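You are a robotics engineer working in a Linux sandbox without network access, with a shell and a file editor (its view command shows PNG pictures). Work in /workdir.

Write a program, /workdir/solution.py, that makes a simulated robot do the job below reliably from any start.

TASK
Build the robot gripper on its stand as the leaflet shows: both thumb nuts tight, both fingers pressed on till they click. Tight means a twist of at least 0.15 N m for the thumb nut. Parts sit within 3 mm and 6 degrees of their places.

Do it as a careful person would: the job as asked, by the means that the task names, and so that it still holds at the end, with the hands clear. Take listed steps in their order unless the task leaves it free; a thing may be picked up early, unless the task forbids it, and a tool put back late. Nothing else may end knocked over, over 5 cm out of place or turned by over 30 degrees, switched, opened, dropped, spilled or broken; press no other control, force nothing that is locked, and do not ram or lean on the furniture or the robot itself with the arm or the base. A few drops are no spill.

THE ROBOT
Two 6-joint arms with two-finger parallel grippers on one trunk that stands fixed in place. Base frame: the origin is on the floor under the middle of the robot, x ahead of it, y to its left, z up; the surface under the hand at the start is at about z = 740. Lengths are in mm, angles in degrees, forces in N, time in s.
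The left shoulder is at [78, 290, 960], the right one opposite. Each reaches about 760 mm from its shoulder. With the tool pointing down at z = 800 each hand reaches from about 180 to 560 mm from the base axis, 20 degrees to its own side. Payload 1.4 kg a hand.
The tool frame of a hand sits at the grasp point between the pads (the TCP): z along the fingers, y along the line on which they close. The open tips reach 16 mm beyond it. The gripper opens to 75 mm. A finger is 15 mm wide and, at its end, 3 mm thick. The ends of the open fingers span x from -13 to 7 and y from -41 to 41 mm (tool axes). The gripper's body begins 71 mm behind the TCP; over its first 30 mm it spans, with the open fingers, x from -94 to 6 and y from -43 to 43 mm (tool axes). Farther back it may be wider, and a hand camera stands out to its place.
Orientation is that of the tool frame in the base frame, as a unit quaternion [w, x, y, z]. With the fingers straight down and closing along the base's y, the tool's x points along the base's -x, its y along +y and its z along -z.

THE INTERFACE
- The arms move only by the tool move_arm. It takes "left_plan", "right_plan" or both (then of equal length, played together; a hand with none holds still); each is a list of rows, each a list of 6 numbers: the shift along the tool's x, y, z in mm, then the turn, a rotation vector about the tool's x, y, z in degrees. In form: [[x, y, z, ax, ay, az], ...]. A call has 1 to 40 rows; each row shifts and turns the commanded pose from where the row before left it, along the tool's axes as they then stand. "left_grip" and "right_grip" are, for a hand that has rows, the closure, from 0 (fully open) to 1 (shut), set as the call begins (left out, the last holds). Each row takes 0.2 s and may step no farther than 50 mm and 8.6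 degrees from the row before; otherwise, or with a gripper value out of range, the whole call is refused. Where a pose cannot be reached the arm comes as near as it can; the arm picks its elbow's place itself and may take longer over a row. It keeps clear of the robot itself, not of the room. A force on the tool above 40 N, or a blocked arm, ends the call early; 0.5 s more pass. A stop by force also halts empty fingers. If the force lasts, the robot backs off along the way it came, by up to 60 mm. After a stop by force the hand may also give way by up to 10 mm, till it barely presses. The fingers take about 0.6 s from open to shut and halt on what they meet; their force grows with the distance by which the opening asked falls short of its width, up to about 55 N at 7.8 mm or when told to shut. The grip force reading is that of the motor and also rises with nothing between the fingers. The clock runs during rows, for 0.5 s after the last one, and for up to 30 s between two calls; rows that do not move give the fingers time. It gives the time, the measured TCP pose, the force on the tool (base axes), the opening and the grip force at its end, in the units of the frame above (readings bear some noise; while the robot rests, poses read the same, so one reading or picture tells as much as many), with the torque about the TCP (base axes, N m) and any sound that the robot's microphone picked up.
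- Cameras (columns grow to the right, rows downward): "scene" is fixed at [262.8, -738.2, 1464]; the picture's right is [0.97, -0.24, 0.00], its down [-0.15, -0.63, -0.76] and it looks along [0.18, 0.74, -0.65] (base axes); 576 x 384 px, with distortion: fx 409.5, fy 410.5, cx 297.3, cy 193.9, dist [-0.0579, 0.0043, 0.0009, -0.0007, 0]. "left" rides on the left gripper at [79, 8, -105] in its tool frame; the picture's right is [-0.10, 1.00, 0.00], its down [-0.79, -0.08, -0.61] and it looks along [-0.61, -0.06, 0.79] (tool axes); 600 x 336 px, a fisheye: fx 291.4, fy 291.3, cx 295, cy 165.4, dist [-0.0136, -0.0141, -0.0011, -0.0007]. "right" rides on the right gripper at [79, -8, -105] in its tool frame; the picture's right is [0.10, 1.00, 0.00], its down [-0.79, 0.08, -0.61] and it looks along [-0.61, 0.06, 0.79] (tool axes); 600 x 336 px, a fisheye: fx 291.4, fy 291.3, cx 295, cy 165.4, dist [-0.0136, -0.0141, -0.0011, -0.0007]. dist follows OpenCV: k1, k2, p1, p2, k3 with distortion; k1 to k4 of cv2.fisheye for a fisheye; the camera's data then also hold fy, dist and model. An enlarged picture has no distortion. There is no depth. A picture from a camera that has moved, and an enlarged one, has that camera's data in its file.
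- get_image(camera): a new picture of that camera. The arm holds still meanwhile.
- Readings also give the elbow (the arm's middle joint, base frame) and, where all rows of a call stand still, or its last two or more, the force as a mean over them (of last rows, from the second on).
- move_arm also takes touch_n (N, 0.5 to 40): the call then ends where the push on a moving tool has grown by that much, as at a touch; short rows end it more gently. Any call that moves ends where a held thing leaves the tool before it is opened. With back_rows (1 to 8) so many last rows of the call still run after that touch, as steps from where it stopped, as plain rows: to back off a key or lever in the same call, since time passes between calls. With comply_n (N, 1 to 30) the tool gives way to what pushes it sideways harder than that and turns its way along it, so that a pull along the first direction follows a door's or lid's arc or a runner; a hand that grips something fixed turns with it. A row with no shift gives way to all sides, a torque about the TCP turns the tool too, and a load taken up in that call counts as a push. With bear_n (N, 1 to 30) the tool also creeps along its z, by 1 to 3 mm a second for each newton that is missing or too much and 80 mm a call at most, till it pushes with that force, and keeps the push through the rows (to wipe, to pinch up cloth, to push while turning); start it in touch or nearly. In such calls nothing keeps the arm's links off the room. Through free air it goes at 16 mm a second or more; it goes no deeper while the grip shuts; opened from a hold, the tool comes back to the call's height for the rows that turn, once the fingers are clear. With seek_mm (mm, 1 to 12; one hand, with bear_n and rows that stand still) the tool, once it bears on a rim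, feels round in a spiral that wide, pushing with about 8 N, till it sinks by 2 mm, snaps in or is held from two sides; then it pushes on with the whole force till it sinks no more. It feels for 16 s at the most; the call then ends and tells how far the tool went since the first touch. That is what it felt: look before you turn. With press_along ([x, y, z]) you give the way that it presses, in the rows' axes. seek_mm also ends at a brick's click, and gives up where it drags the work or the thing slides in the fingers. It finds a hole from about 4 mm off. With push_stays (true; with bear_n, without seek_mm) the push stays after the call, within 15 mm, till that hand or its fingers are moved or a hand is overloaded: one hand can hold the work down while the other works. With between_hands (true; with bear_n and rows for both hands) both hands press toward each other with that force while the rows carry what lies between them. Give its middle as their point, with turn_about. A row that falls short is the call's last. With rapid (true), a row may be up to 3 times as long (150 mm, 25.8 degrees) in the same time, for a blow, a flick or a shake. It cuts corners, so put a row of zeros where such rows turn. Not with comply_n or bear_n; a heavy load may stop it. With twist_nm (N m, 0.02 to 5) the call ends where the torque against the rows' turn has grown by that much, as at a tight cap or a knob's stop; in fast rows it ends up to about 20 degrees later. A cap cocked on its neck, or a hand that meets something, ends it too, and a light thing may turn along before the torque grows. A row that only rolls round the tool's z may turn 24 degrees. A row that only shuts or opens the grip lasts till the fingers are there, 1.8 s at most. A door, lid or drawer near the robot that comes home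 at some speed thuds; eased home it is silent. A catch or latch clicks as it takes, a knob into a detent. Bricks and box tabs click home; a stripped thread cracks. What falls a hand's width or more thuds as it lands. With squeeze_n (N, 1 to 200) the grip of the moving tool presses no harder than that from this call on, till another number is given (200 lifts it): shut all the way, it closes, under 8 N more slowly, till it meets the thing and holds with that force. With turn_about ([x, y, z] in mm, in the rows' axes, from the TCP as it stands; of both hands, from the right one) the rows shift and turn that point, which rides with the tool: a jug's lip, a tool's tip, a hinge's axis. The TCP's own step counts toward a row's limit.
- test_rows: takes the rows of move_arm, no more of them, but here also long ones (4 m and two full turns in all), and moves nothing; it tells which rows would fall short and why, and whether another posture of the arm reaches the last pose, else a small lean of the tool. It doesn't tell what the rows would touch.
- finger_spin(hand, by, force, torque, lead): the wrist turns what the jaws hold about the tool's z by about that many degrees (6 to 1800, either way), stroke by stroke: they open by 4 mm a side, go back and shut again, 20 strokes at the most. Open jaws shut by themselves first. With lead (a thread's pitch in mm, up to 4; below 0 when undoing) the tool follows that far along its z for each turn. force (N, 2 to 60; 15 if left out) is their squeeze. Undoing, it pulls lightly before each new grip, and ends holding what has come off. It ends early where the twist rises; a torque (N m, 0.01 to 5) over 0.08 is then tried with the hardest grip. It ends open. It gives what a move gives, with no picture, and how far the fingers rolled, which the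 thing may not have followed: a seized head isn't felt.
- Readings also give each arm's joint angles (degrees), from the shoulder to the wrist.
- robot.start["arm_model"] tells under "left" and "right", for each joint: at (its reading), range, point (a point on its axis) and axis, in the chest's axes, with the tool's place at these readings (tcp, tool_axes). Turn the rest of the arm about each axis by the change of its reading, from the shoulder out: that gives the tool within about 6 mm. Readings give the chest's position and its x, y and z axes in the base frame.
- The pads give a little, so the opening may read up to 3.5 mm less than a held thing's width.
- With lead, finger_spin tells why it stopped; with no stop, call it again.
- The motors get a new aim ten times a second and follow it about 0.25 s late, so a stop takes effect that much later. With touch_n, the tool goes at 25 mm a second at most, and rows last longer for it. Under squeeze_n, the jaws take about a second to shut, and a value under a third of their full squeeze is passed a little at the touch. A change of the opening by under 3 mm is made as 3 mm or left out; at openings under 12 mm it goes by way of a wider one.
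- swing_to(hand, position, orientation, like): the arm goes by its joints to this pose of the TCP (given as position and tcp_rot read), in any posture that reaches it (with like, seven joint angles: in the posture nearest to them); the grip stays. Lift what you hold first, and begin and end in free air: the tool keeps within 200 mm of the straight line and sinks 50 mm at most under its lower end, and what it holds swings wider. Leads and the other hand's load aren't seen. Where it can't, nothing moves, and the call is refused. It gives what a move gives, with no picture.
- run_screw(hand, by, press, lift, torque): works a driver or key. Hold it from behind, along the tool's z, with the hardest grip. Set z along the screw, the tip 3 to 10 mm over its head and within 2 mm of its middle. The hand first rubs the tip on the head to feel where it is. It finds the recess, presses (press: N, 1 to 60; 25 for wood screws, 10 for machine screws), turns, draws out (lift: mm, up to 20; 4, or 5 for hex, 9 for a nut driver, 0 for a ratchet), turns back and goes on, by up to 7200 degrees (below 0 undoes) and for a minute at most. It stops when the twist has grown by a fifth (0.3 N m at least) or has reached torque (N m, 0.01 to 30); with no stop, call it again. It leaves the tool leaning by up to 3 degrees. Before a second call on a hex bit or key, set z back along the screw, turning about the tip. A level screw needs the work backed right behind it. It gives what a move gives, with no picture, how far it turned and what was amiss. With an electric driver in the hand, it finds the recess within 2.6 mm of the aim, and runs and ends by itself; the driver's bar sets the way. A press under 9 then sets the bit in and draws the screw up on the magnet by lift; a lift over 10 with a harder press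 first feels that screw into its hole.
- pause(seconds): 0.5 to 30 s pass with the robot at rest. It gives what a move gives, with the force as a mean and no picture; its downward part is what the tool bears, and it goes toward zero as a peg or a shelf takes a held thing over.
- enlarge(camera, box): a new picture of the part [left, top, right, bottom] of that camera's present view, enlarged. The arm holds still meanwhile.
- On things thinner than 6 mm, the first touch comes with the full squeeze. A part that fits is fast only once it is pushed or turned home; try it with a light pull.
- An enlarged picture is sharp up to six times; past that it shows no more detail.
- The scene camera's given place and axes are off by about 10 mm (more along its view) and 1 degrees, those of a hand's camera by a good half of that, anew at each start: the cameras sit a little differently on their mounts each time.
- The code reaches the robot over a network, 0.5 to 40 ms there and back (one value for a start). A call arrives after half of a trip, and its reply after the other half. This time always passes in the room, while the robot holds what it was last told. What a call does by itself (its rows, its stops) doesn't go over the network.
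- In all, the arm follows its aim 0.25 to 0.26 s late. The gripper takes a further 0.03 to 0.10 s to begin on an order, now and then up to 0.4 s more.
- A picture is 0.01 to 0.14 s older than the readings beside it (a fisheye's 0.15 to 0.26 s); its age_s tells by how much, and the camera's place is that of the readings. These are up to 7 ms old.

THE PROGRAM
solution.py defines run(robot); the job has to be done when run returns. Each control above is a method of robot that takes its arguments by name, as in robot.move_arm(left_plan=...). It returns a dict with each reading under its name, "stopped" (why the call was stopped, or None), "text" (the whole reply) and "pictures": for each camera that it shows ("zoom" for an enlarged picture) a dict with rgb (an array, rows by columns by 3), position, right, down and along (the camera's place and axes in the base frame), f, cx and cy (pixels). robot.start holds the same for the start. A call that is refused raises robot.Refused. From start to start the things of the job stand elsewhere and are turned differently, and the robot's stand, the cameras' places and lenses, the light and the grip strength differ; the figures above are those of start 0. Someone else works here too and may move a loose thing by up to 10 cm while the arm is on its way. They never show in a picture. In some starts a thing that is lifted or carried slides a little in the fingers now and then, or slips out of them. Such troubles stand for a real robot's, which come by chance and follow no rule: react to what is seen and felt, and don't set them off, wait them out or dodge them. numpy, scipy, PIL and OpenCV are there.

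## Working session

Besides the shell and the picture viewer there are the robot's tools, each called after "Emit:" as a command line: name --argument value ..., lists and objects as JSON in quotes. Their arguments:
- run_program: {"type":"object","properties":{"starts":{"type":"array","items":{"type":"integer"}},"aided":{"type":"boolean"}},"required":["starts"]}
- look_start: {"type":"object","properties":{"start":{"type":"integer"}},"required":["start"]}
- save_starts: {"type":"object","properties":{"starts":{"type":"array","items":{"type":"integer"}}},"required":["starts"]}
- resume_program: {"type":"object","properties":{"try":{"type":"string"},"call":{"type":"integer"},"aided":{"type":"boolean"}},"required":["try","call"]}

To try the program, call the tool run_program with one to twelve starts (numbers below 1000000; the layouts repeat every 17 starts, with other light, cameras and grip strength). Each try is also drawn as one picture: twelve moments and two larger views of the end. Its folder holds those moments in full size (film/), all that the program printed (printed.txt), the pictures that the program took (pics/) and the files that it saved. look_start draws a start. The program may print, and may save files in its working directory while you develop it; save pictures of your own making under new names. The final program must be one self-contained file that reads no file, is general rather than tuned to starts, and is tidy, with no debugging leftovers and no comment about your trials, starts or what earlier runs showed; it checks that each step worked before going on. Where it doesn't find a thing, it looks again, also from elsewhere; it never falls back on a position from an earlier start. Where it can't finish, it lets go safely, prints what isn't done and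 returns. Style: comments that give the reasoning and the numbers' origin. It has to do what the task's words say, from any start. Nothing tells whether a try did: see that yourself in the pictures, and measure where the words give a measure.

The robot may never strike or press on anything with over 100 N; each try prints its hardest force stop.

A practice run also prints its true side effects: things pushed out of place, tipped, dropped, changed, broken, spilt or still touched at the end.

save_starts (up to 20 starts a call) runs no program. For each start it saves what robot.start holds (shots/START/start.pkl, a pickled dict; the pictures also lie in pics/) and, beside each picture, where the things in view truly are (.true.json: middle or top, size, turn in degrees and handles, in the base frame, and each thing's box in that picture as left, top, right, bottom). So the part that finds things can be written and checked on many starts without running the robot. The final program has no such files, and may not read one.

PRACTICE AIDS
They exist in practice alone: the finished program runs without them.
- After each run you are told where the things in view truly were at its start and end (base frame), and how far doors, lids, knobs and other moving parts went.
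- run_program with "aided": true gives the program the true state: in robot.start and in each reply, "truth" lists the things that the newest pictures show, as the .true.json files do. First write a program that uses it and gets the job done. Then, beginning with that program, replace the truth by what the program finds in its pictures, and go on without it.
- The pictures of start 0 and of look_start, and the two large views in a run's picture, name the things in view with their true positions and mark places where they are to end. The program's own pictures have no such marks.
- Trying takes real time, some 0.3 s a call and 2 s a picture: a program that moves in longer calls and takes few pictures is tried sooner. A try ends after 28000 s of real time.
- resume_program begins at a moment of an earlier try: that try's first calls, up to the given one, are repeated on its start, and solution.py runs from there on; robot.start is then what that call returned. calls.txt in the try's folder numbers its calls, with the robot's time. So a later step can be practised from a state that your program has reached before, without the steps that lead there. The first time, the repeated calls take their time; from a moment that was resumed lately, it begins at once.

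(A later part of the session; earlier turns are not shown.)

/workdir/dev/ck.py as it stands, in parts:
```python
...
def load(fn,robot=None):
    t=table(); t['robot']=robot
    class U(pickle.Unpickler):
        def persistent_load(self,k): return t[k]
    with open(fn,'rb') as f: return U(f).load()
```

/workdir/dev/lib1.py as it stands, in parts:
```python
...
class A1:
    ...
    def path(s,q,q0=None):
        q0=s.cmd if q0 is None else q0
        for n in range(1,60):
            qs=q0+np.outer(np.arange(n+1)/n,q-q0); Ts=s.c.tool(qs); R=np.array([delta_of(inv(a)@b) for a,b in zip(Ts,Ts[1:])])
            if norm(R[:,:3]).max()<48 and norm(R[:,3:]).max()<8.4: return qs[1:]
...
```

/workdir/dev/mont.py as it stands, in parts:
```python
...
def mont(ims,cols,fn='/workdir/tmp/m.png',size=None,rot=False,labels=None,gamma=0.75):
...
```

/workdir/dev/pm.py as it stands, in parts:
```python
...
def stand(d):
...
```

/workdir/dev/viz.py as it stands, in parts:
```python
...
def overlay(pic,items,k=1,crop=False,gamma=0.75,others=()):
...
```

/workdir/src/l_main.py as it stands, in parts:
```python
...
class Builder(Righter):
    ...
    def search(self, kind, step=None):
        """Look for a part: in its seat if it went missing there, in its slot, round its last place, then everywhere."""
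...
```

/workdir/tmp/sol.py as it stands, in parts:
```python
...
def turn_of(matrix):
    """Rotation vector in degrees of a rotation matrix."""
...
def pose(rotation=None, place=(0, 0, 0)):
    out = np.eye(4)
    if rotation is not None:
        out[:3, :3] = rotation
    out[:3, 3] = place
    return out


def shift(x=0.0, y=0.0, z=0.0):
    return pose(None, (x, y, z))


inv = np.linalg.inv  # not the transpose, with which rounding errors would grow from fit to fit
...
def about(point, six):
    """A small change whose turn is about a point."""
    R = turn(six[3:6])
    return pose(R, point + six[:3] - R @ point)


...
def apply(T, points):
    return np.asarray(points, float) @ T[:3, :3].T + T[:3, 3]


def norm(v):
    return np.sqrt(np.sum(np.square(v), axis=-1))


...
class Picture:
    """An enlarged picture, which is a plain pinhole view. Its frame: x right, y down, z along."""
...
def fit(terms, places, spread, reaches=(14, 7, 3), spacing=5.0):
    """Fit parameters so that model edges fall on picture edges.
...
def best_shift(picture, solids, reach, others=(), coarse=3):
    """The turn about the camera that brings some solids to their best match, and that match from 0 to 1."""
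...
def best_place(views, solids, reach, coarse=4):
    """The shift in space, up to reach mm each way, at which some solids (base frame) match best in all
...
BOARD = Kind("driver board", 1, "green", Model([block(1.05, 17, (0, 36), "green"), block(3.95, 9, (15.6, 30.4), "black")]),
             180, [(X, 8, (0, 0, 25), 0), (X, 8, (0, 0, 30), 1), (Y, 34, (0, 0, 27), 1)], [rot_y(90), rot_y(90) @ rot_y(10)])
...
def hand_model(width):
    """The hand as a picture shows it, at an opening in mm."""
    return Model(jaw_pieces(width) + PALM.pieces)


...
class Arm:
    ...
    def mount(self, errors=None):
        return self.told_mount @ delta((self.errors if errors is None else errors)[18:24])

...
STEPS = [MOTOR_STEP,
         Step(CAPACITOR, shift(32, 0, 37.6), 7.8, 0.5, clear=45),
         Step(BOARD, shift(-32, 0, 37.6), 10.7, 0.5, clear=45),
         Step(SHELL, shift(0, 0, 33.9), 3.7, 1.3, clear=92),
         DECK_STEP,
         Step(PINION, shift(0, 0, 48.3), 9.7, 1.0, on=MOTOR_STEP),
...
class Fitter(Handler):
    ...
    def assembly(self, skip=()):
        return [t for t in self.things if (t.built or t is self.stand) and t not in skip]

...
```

```bash
cd /workdir && sed -n 1,75p src/b_fit.py; cat dev/viz.py | head -50; grep -n "def hiders" -A22 src/*.py | cut -c1-170; grep -n "def picture" -A25 src/e_arm.py
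```

```text
from a_geom import *
from functools import cached_property


# ----------------------------------------------------------------------------------------------
# Pictures, and the fitting of models to their edges.
# ----------------------------------------------------------------------------------------------

# Brightness, strength of colour and hue (degrees) against the table's grey: the ranges that take in
# about nine tenths of the pixels of each material, in light and in shade.
ANY = (-999, 999)
TINTS = {"orange": (ANY, (0.5, 9), (-20, 12)), "brass": (ANY, (0.6, 9), (12, 30)), "wood": (ANY, (0.3, 1.7), (4, 24)),
         "green": (ANY, (0.3, 9), (28, 140)), "blue": (ANY, (0.4, 9), (155, 205)), "navy": (ANY, (0.4, 9), (155, 205)),
         "black": ((-9, -0.7), (0, 0.9), ANY), "steel": ((-1.6, 9), (0, 0.5), ANY), "slate": ((-1.8, 0), (0, 0.25), ANY),
         "cream": ((-1, 9), (0, 0.35), ANY), "bright": ((-1.2, 9), (0, 0.35), ANY), "white": ((0.25, 9), (0, 0.35), ANY),
         "glare": ((0.4, 9), ANY, ANY), "table": ((-0.75, 0.22), (0, 0.2), ANY)}


class Picture:
    """An enlarged picture, which is a plain pinhole view. Its frame: x right, y down, z along."""

    def __init__(self, data):
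        self.rgb = np.asarray(data["rgb"])
        self.f, self.centre = float(data["f"]), np.array([data["cx"], data["cy"]], float)
        self.size = np.array(self.rgb.shape[1::-1])
        self.told = camera_pose(data)
        self.grey = None  # the bare table's colour, as this camera shows it

    def pixels(self, points):
        return self.f * points[..., :2] / np.maximum(points[..., 2:], 1.0) + self.centre

    def rays(self, pixels):
        flat = (np.asarray(pixels, float) - self.centre) / self.f
        return np.concatenate([flat, np.ones(flat.shape[:-1] + (1,))], -1)

    def holds(self, pixels, margin=3):
        return ((pixels >= margin) & (pixels < self.size - 1 - margin)).all(-1)

    @cached_property
    def slopes(self):
        """Colour gradients, in units of the picture's grain. A logarithm evens out light and shade."""
        image = self.rgb.astype(np.float32)
        image = cv2.GaussianBlur(np.log(image + 0.35 * image.mean() + 4), (0, 0), 0.9)
        dx, dy = cv2.Scharr(image, -1, 1, 0) / 32, cv2.Scharr(image, -1, 0, 1) / 32
        grain = max(float(np.median(np.sqrt((dx * dx + dy * dy).sum(-1)))), 0.004)
        return dx / grain, dy / grain

    @cached_property
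    def logs(self):
        """Logarithms of brightness, of red over blue, and of green over both."""
        logs = np.log(cv2.GaussianBlur(self.rgb.astype(np.float32), (0, 0), 1.0) + 6)
        return logs @ np.array([[1, 1, 1], [3, 0, -3], [-1.5, 3, -1.5]], np.float32).T / 3

    @cached_property
    def tints(self):
        """For each tint, the pixels that could have it."""
        light, red, green = np.moveaxis(self.logs - self.grey.astype(np.float32), -1, 0)
        values = light, np.hypot(red, green), (np.degrees(np.arctan2(green, red)) + 90) % 360 - 90
        return {name: np.all([(v >= low) & (v <= high) for v, (low, high) in zip(values, ranges)], 0)
                for name, ranges in TINTS.items()}


def camera_pose(data):
    axes = np.array([data["right"], data["down"], data["along"]], float).T
    return pose(Rotation.from_matrix(axes).as_matrix(), data["position"])


def sample(image, pixels):
    pixels = pixels.astype(np.float32)
    return cv2.remap(image, pixels[..., 0], pixels[..., 1], cv2.INTER_LINEAR, borderMode=cv2.BORDER_CONSTANT)


def visible_edges(picture, model, T, others=(), spacing=5.0):
    """A model's edge points that the picture shows, about spacing pixels apart, with their normals
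    in the picture. T is the model's pose in the camera; others are (model, pose) that may hide it."""
import sys; sys.path[:0]=['/workdir/src','/workdir/dev']
from b_fit import *
from mont import mont
import pickle
np.set_printoptions(precision=2,suppress=True,linewidth=170)
def overlay(pic,items,k=1,crop=False,gamma=0.75,others=()):
    lut=(255*(np.arange(256)/255)**gamma).astype(np.uint8)
    im=lut[pic.rgb]; off=np.zeros(2)
    if crop:
        px=np.vstack([pic.pixels(apply(T,m.corners)) for m,T in items[:1]]); c=(px.min(0)+px.max(0))/2; h=(px.max(0)-px.min(0)).max()/2*1.1+8
        k=crop/(2*h); off=c-h
    size=(crop,crop) if crop else tuple(int(v*k) for v in pic.size)
    im=cv2.warpAffine(im,np.array([[k,0,-off[0]*k],[0,k,-off[1]*k]]),size,flags=cv2.INTER_CUBIC)
    for j,(m,T) in enumerate(items):
        if not any(p.drawn for p in m.pieces): continue
        P,N=visible_edges(pic,m,T,[it for i,it in enumerate(items) if i!=j]+list(others),spacing=7/k)
        for p in (pic.pixels(apply(T,P))-off)*k:
            cv2.circle(im,(int(p[0]*16),int(p[1]*16)),12,[(255,0,0),(0,255,0),(0,255,255),(255,0,255)][j%4],-1,cv2.LINE_AA,4)
    return im
def dimfit(build,dims,free,pics,Ts,iters=4,reach=(6,4,3,3),sig=1.0,args=None,keep=None,group=None):
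    """joint fit of model dimensions and one pose per picture"""
    dims=dict(dims); Ts=list(Ts); group=group or list(range(len(pics)))
    for it in range(iters):
        rch=reach[min(it,len(reach)-1)]; cache={}
        A=[];O=[];B=[]
        for i,(p,T) in enumerate(zip(pics,Ts)):
            key=args[i] if args else ()
            if key not in cache: cache[key]=build(dims,*key),[build({**dims,f:dims[f]+0.03},*key) for f in free]
            m,ms=cache[key]
            P,N=visible_edges(p,m,T,(),3.0)
            if keep is not None: kk=keep(P); P,N=P[kk],N[kk]
            px=p.pixels(apply(T,P)); eye=inv(T)[:3,3]
            J=np.zeros((len(P),len(free)+6*len(pics)))
            for k in range(6):
                J[:,len(free)+6*group[i]+k]=((p.pixels(apply(T@delta(1e-3*np.eye(6)[k]),P))-px)*N).sum(1)/1e-3
            from scipy.spatial import cKDTree
            for k,m2 in enumerate(ms):
                P2,A2=m2.lines(eye); d,j=cKDTree(P2).query(P); dv=P2[j]-P; dv-=A2[j]*(dv*A2[j]).sum(1)[:,None]
                dv[norm(dv)>0.08]=0
                J[:,k]=((p.pixels(apply(T,P+dv))-px)*N).sum(1)/0.03
            o,b=edge_marks(p,px,N,rch); A.append(J);O.append(o);B.append(b)
        A=np.vstack(A);O=np.vstack(O);B=np.vstack(B); x=np.zeros(A.shape[1])
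        pr=np.diag(np.r_[np.full(len(free),sig**-2),np.tile([.01]*3+[.1]*3,len(pics))])
        for w in np.repeat(np.geomspace(rch/2,0.8,4),3):
            W=B*np.exp(-.5*((O-(A@x)[:,None])/w)**2); t=W.sum(1); aim=(W*O).sum(1)/np.maximum(t,1e-9); tr=.1*t/(t+.15)/w**2
            H=A.T@(A*tr[:,None])+pr; x=np.linalg.solve(H,A.T@(tr*aim))
        for k,f in enumerate(free): dims[f]+=x[k]
        Ts=[T@delta(x[len(free)+6*group[i]:][:6]) for i,T in enumerate(Ts)]
    sd=np.sqrt(np.diag(np.linalg.inv(H)))
    print(' '.join(f'{f}={dims[f]:.2f}({sd[k]:.2f})' for k,f in enumerate(free)))
src/h_find.py:83:    def hiders(self, picture, skip=()):
src/h_find.py-84-        """All that is known to stand in a picture, the hands' loads included."""
src/h_find.py-85-        back = inv(picture.pose)
src/h_find.py-86-        solids = [picture.hand] + [(t.model, back @ t.pose) for t in self.standing(skip)]
src/h_find.py-87-        solids += [(a.held[0].model, back @ a.tool() @ a.held[1]) for a in self.arms if a.held and a.held[0] not in skip]
src/h_find.py-88-        solids += [(hand_model(round(a.width, 1)), back @ a.tool()) for a in self.arms if a is not picture.arm]
src/h_find.py-89-        cone = np.arctan(norm(picture.size / 2 + np.abs(picture.centre - picture.size / 2)) / picture.f)
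src/h_find.py-90-        middles = [(apply(T, model.middle), model.radius) for model, T in solids]
src/h_find.py-91-        return [solid for solid, (m, r) in zip(solids, middles)
src/h_find.py-92-                if norm(m) < r or np.arccos(m[2] / norm(m)) - np.arcsin(r / norm(m)) < cone]
src/h_find.py-93-
src/h_find.py-94-    # The leaflet -----------------------------------------------------------------------------
src/h_find.py-95-
src/h_find.py-96-    def set_easel(self, T, spare=0.0):
src/h_find.py-97-        """Keep clear of the easel, of spare mm to both its sides, and of the room's wall behind it."""
src/h_find.py-98-        wide = EASEL.corners + np.sign(EASEL.corners) * [spare, 0, 0]
src/h_find.py-99-        self.walls[1:] = [Hull(apply(T, wide)), Hull(apply(T, block(900, (200, 700), (0, 600)).corners))]
src/h_find.py-100-
src/h_find.py-101-    def find_easel(self, pictures):
src/h_find.py-102-        """The card has a white margin; beside it and before it lies the darker table."""
src/h_find.py-103-        across, up = np.linspace(-205, 205, 30), np.linspace(8, 110, 8)
src/h_find.py-104-        inside = np.vstack([np.c_[across, np.full(30, 2.0), np.full(30, 6.5)]]
src/h_find.py-105-                           + [np.c_[np.full(8, x), up / 2, 3 + up * 0.866] for x in (-206, 206)])
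274:    def picture(self, centre, radius):
275-        """An enlarged picture of a ball round centre (base frame), with the state of the arm."""
276-        seen = apply(inv(self.camera()), centre)
277-        size = np.array(self.lens["rgb"].shape[1::-1])
278-        half = np.clip(self.lens["f"] * np.arctan(radius / norm(seen)), 50, size[1] / 2)  # 50: sixfold
279-        middle = np.clip(self.pixel(seen), half, size - half)
280-        box = np.r_[middle - half, middle + half].round().astype(int).tolist()
281-        picture = Picture(self.robot.enlarge(camera=self.side, box=box)["pictures"]["zoom"])
282-        picture.arm, picture.read, picture.slack = self, self.read.copy(), self.slack()
283-        picture.pose, picture.hand = self.camera(), (hand_model(round(self.width, 1)), inv(self.mount()))
284-        if radius >= 100 or not self.greys:
285-            self.greys.append(np.median(picture.logs[::4, ::4].reshape(-1, 3), 0))
286-        picture.grey = np.median(self.greys, 0)
287-        return picture
```

```bash
cd /workdir && cat > dev/off221.py <<'EOF'
import sys; sys.path[:0]=['/workdir/src','/workdir/dev']
from viz import *
from l_main import *
import ck,json
n,c=ck.load('runs/058_start221/ck_2.pkl')
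def pic(k,side):
    d=json.load(open('runs/057_start221/pics/%03d_zoom.json'%k)); d['rgb']=cv2.imread('runs/057_start221/pics/%03d_zoom.png'%k)[...,::-1].copy()
    p=Picture(d); arm=[a for a in c.arms if a.side==side][0]; p.grey=np.median(arm.greys,0); p.pose=p.told; p.hand=(hand_model(33. if side=='left' else 75.),inv(arm.mount()))
    return p
fixed=c.assembly()
def reg(p,guess=None):
    back=inv(p.told if guess is None else guess@p.told); centre=apply(c.stand.pose,[-32,0,45])
    if guess is None:
        ch,_=best_shift(p,[(t.model,back@t.pose) for t in fixed],25*p.f/norm(apply(back,centre)),[p.hand],coarse=4); back=ch@back
    for _ in range(3):
        terms=[(p,t.model,[p.hand]+[(u.model,back@u.pose) for u in fixed if u is not t]) for t in fixed]
        r=fit(terms,lambda v:[back@about(centre,v)@t.pose for t in fixed],[8]*3+[3]*3,(24,12,6,3))
        back=back@about(centre,r.values)
    p.pose=inv(back); return r
if __name__=='__main__':
    ims=[]; ga=gb=None
    for a,b in ((195,196),(201,202),(208,209),(213,214),(218,219)):
        A,B=pic(a,'left'),pic(b,'right'); ra,rb=reg(A,ga),reg(B,gb); ga,gb=A.pose@inv(A.told),B.pose@inv(B.told)
        seat=STEPS[2].seat(c); best=[]
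        views=[(p,[p.hand]+[(u.model,inv(p.pose)@u.pose) for u in fixed]) for p in (A,B)]
        for h in ((50,) if a==195 else (14,6)):
            W=shift(0,0,h)@seat; m,s=best_place(views,[(BOARD.model,W)],12); W=shift(*m)@W
            for _ in range(2):
                r=fit([(p,BOARD.model,hd) for p,hd in views],lambda v:[inv(p.pose)@about(W[:3,3],v)@W for p in (A,B)],[2]*3+[4]*3,(16,8,3)); W=about(W[:3,3],r.values)@W
            best.append((r.share,W,r))
        s,W,r=max(best,key=lambda b:b[0])
        print(a,'%.2f %.2f'%(ra.share,rb.share),'board',np.round(r.shares,2),r.counts,W[:3,3]-seat[:3,3],turn_of(W[:3,:3]@seat[:3,:3].T),'in camera',(inv(A.pose)@W)[:3,3],'fix',apply(ga,W[:3,3])-W[:3,3],apply(gb,W[:3,3])-W[:3,3])
        for p in (A,B): ims.append(overlay(p,[(BOARD.model,inv(p.pose)@W)]+[(t.model,inv(p.pose)@t.pose) for t in fixed],0.7,gamma=0.8))
    mont(ims,4)
EOF
python dev/off221.py
```

```text
195 0.54 0.63 board [0.59 0.41] [183, 201] [-5.48 -6.02 54.86] [ 1.57 -0.69 -0.49] in camera [ -1.25 -27.06 140.15] fix [  1.96  -5.86 -11.88] [-7.74  2.56  1.95]
201 0.54 0.60 board [0.51 0.29] [205, 202] [ 2.93 -4.3  18.05] [-2.39 -0.24  0.21] in camera [ -1.27 -26.21 140.66] fix [  3.74  -3.72 -12.04] [-6.31  4.2   1.67]
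208 0.56 0.62 board [0.48 0.31] [206, 205] [ 6.78 -2.41 20.79] [-1.72 -0.95 -0.02] in camera [ -1.33 -26.17 140.67] fix [  3.22  -4.12 -12.56] [-6.35  3.89  1.73]
213 0.55 0.58 board [0.58 0.26] [210, 191] [ 4.86 -2.23 13.95] [ 2.81 -1.82  1.66] in camera [ -1.19 -27.42 140.13] fix [  4.48  -3.84 -10.04] [-6.32  4.12  1.77]
218 0.54 0.56 board [0.53 0.22] [199, 179] [ 6.71 -4.68 11.21] [-0.04 -0.83 -0.22] in camera [ -1.34 -26.4  141.01] fix [  2.6   -3.73 -13.03] [-6.26  4.19  1.68]
```

View /workdir/tmp/m.png

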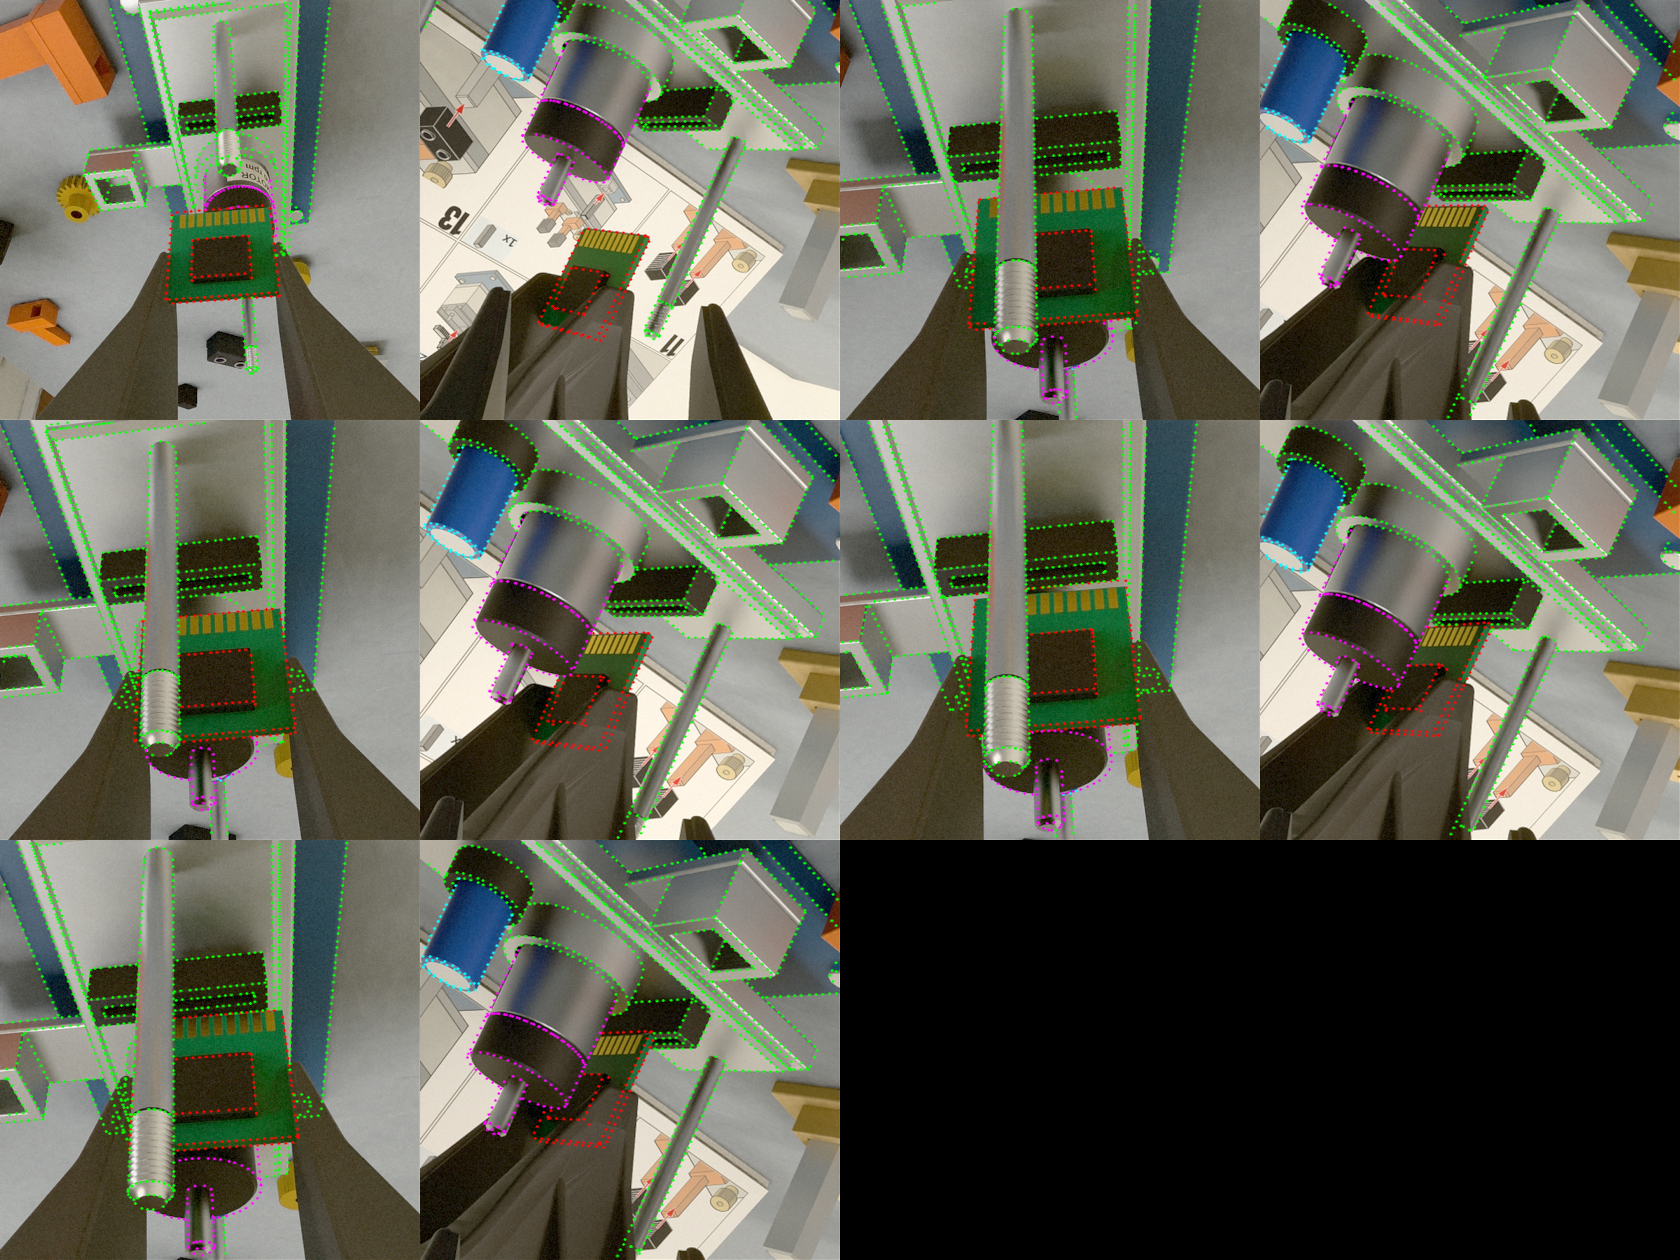

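```bash
cd /workdir && cat > dev/standshare.py <<'EOF'
import re,glob,numpy as np,collections
rows=[]
for f in sorted(glob.glob('/workdir/runs/05[1458]_start*/log.txt')):
    step=0
    for l in open(f):
        m=re.search(r'checkpoint (\d+)',l)
        if m: step=int(m.group(1))
        if '  observe ' in l:
            items=re.findall(r'(\w+):(\d+)/([\d.]+)',l); first=items[0][0]
            views=[]
            for n,c,s in items:
                if n==first and (not views or any(x[0]=='stand' for x in views[-1]) or len(views[-1])>2): views.append([])
                views[-1].append((n,int(c),float(s)))
            for k,v in enumerate(views):
                st=[(c,s) for n,c,s in v[1:] if n in('stand','moto','capa','driv','shel','deck','pini','cove','thum')]
                c=sum(x for x,_ in st)
                if c: rows.append((f[14:26],int(l.split()[0]),step,k,c,sum(x*y for x,y in st)/c,v[0][1],v[0][2]))
by=collections.defaultdict(list)
for r in rows: by[r[2],r[3]].append(r)
for key in sorted(by):
    a=np.array([r[4:] for r in by[key]]); print(key,len(a),'count',np.percentile(a[:,0],[1,10,50]).round(),'share',np.percentile(a[:,1],[0,1,5,25,50]).round(2),'part',np.percentile(a[:,3],[1,5,25,50]).round(2))
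print([r for r in rows if r[5]<0.27 and r[4]>100][:60])
EOF
python dev/standshare.py; sed -n 176,215p src/b_fit.py
```

```text
(0, 0) 151 count [  94. 1063. 1348.] share [0.65 0.66 0.68 0.73 0.77] part [0.46 0.5  0.57 0.63]
(0, 1) 140 count [ 101.  276. 1228.] share [0.61 0.62 0.64 0.7  0.72] part [0.37 0.45 0.53 0.6 ]
(1, 0) 195 count [1097. 1168. 1280.] share [0.53 0.59 0.62 0.68 0.73] part [0.05 0.47 0.64 0.7 ]
(1, 1) 162 count [1061. 1212. 1388.] share [0.55 0.56 0.58 0.64 0.68] part [0.01 0.14 0.43 0.57]
(2, 0) 132 count [1076. 1231. 1441.] share [0.49 0.5  0.53 0.61 0.66] part [0.39 0.46 0.63 0.68]
(2, 1) 121 count [1105. 1229. 1328.] share [0.55 0.56 0.59 0.63 0.66] part [0.27 0.38 0.52 0.64]
(3, 0) 173 count [ 31. 143. 360.] share [0.26 0.28 0.46 0.52 0.59] part [0.16 0.58 0.63 0.79]
(3, 1) 161 count [561. 625. 890.] share [0.61 0.62 0.66 0.7  0.73] part [0.6  0.66 0.73 0.79]
(4, 0) 119 count [ 33.  59. 192.] share [0.45 0.5  0.55 0.62 0.67] part [0.65 0.69 0.72 0.77]
(4, 1) 110 count [267. 385. 572.] share [0.62 0.62 0.64 0.69 0.75] part [0.71 0.75 0.79 0.83]
(5, 0) 105 count [643. 702. 884.] share [0.29 0.46 0.64 0.72 0.77] part [0.19 0.52 0.67 0.72]
(5, 1) 91 count [686. 778. 853.] share [0.66 0.68 0.71 0.75 0.79] part [0.2  0.48 0.58 0.63]
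(6, 0) 111 count [ 657.  779. 1045.] share [0.55 0.6  0.66 0.7  0.74] part [0.48 0.52 0.58 0.64]
(6, 1) 102 count [553. 713. 959.] share [0.59 0.61 0.68 0.73 0.79] part [0.37 0.47 0.63 0.68]
(7, 0) 121 count [586. 681. 791.] share [0.51 0.57 0.64 0.71 0.75] part [0.55 0.57 0.62 0.67]
(7, 1) 111 count [648. 689. 781.] share [0.59 0.61 0.64 0.69 0.71] part [0.31 0.39 0.52 0.62]
(8, 0) 103 count [ 99. 151. 242.] share [0.45 0.54 0.57 0.64 0.7 ] part [0.63 0.68 0.75 0.79]
(8, 1) 93 count [371. 506. 724.] share [0.71 0.71 0.74 0.79 0.81] part [0.66 0.71 0.77 0.81]
(9, 0) 190 count [252. 358. 639.] share [0.25 0.41 0.53 0.75 0.81] part [0.11 0.19 0.52 0.61]
(9, 1) 170 count [339. 416. 588.] share [0.55 0.58 0.61 0.68 0.74] part [0.32 0.45 0.63 0.73]
(10, 0) 192 count [229. 281. 393.] share [0.1  0.33 0.58 0.77 0.81] part [0.13 0.39 0.49 0.58]
(10, 1) 167 count [ 45.  52. 424.] share [0.07 0.1  0.16 0.58 0.74] part [0.02 0.3  0.66 0.74]
(10, 2) 63 count [ 28.  57. 262.] share [0.18 0.19 0.28 0.66 0.74] part [0.46 0.59 0.66 0.69]
(11, 0) 138 count [125. 178. 292.] share [0.15 0.54 0.59 0.66 0.72] part [0.6  0.65 0.71 0.77]
(11, 1) 128 count [334. 471. 587.] share [0.61 0.62 0.65 0.72 0.81] part [0.64 0.66 0.74 0.79]
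(12, 0) 147 count [115. 274. 494.] share [0.54 0.63 0.69 0.74 0.76] part [0.57 0.63 0.75 0.79]
(12, 1) 135 count [236. 293. 386.] share [0.57 0.6  0.61 0.7  0.76] part [0.53 0.56 0.62 0.67]
(13, 0) 115 count [ 39.  80. 166.] share [0.44 0.5  0.58 0.69 0.74] part [0.35 0.49 0.56 0.64]
(13, 1) 104 count [ 31.  68. 210.] share [0.47 0.5  0.59 0.68 0.73] part [0.16 0.39 0.54 0.82]
(14, 0) 129 count [106. 232. 338.] share [0.21 0.54 0.6  0.69 0.74] part [0.38 0.45 0.54 0.63]
(14, 1) 108 count [26. 33. 81.] share [0.47 0.51 0.63 0.69 0.75] part [0.18 0.26 0.5  0.65]
(15, 0) 100 count [ 742.  940. 1201.] share [0.64 0.65 0.67 0.74 0.76] part [0.48 0.52 0.61 0.67]
(15, 1) 92 count [380. 408. 537.] share [0.62 0.64 0.66 0.71 0.75] part [0.22 0.65 0.71 0.8 ]
(16, 0) 99 count [363. 481. 629.] share [0.47 0.63 0.68 0.77 0.8 ] part [0.03 0.6  0.72 0.75]
(16, 1) 91 count [261. 356. 488.] share [0.61 0.63 0.64 0.69 0.72] part [0.06 0.44 0.59 0.64]
(17, 0) 180 count [ 67.  95. 216.] share [0.33 0.42 0.54 0.69 0.74] part [0.27 0.42 0.7  0.8 ]
(17, 1) 180 count [ 63. 152. 263.] share [0.23 0.5  0.59 0.69 0.76] part [0.   0.24 0.63 0.74]
[('051_start125', 646, 10, 1, 114, 0.11833333333333333, 98, 0.76), ('051_start125', 650, 10, 1, 112, 0.13607142857142857, 95, 0.74), ('051_start125', 906, 14, 0, 318, 0.209937106918239, 109, 0.54), ('051_start128', 908, 17, 1, 474, 0.22689873417721518, 74, 0.69), ('051_start143', 667, 10, 1, 434, 0.09940092165898616, 92, 0.03), ('051_start143', 700, 10, 0, 256, 0.1015625, 136, 0.8), ('051_start143', 700, 10, 1, 421, 0.15536817102137768, 91, 0.01), ('051_start143', 733, 10, 1, 567, 0.0691005291005291, 83, 0.01), ('054_start170', 643, 10, 0, 312, 0.2592307692307692, 164, 0.14), ('054_start173', 834, 11, 0, 280, 0.15392857142857144, 328, 0.58), ('054_start177',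 300, 3, 0, 167, 0.26083832335329343, 190, 0.18), ('054_start177', 676, 9, 0, 478, 0.24822175732217575, 160, 0.38)]
    total = np.zeros((2 * r + 1, 2 * r + 1), np.float32)
    for (u, v), b in zip(cells, direction_bins(normals, len(maps))):
        total += padded[b, v:v + 2 * r + 1, u:u + 2 * r + 1]
    return points, total


def best_shift(picture, solids, reach, others=(), coarse=3):
    """The turn about the camera that brings some solids to their best match, and that match from 0 to 1."""
    points, total = shift_scores(picture, solids, reach, others, coarse)
    if len(points) < 8:
        return np.eye(4), 0.0
    cell = np.array(np.unravel_index(total.argmax(), total.shape)[::-1]) - len(total) // 2
    middle = points.mean(0)
    a, b = unit(middle), unit(picture.rays(picture.pixels(middle) + coarse * cell))
    return pose(turn(np.degrees(np.cross(a, b)))), float(total.max() / len(points))


def best_place(views, solids, reach, coarse=4):
    """The shift in space, up to reach mm each way, at which some solids (base frame) match best in all
    views, and that match. views: (picture, what may hide the solids in it) each."""
    steps = np.linspace(-reach, reach, 37)
    grid = np.stack(np.meshgrid(steps, steps, steps), -1).reshape(len(steps), -1, 3)
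    score = -0.03 * norm(grid) / reach
    for picture, others in views:
        back = inv(picture.pose)
        far = norm(apply(back, solids[0][1][:3, 3]))
        points, total = shift_scores(picture, [(m, back @ W) for m, W in solids], 1.5 * reach * picture.f / far, others, coarse)
        if len(points):
            cells = (picture.pixels(points.mean(0) + grid @ picture.pose[:3, :3]) - picture.pixels(points.mean(0))) / coarse
            score += sample(total, cells + len(total) // 2) / (len(points) + 30) / len(views)
    return grid.reshape(-1, 3)[score.argmax()], float(score.max())


def best_slide(picture, model, T, slides, others, coarse=6):
    """Of some shifts in the camera's frame, the one at which most of a model's edge points meet an edge,
    and how many do beyond chance. Unlike a shift of the picture, this holds for a big thing close by."""
    points, normals = visible_edges(picture, model, T, others, 9.0)
    maps = direction_maps(picture, coarse)
    pixels = picture.pixels(apply(T, points) + slides[:, None])
    u, v = np.moveaxis(np.clip(pixels / coarse, 0, np.array(maps.shape[:0:-1]) - 1).astype(int), -1, 0)
```

```bash
cd /workdir && ls src dev | head -100 && wc -l src/*.py solution.py && cat dev/cfg.json
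```

```text
dev:
__pycache__
absoff.py
askew.py
build.py
calan.py
calan2.py
calan3.py
calan4.py
calan5.py
calan6.py
calan7.py
camfit.py
cfg.json
chk.py
ck.py
creep.py
cu.py
da.py
dettest.py
devrun.py
ed.py
env.py
exp1.py
exps.py
far.py
head.txt
hulltest.py
kv.py
lg.sh
lib0.py
lib1.py
lint.py
locstat.py
masttest.py
mont.py
nud.py
nud2.py
off221.py
paddepth.py
padfit.py
padfit2.py
padtries.py
plantest.py
pm.py
pt.sh
pz.py
pz2.py
rackfit.py
rect.py
righttest.py
rivtest.py
rivtest2.py
rs.sh
seats.py
seats2.py
seen.py
shuts.py
slidetest.py
standshare.py
stub.py
sv.py
synth.py
t119.py
t126.py
t136.py
tilt.py
tints.py
tries.py
viz.py
why.py
why2.py
wrap.py
wt.py
wutest.py
wutest2.py
wutest3.py
wutest4.py
wuview.py

src:
__pycache__
a_geom.py
b_fit.py
c_chain.py
d_shapes.py
devlog.py
e_arm.py
f_space.py
g_look.py
h_find.py
i_grasp.py
j_work.py
k_screw.py
k_tilt.py
l_main.py
   294 src/a_geom.py
   239 src/b_fit.py
   107 src/c_chain.py
   182 src/d_shapes.py
    18 src/devlog.py
   287 src/e_arm.py
   232 src/f_space.py
   182 src/g_look.py
   327 src/h_find.py
   332 src/i_grasp.py
   575 src/j_work.py
    91 src/k_screw.py
   105 src/k_tilt.py
   202 src/l_main.py
  3107 solution.py
  6280 total
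{"resume":null,"until":5}
```

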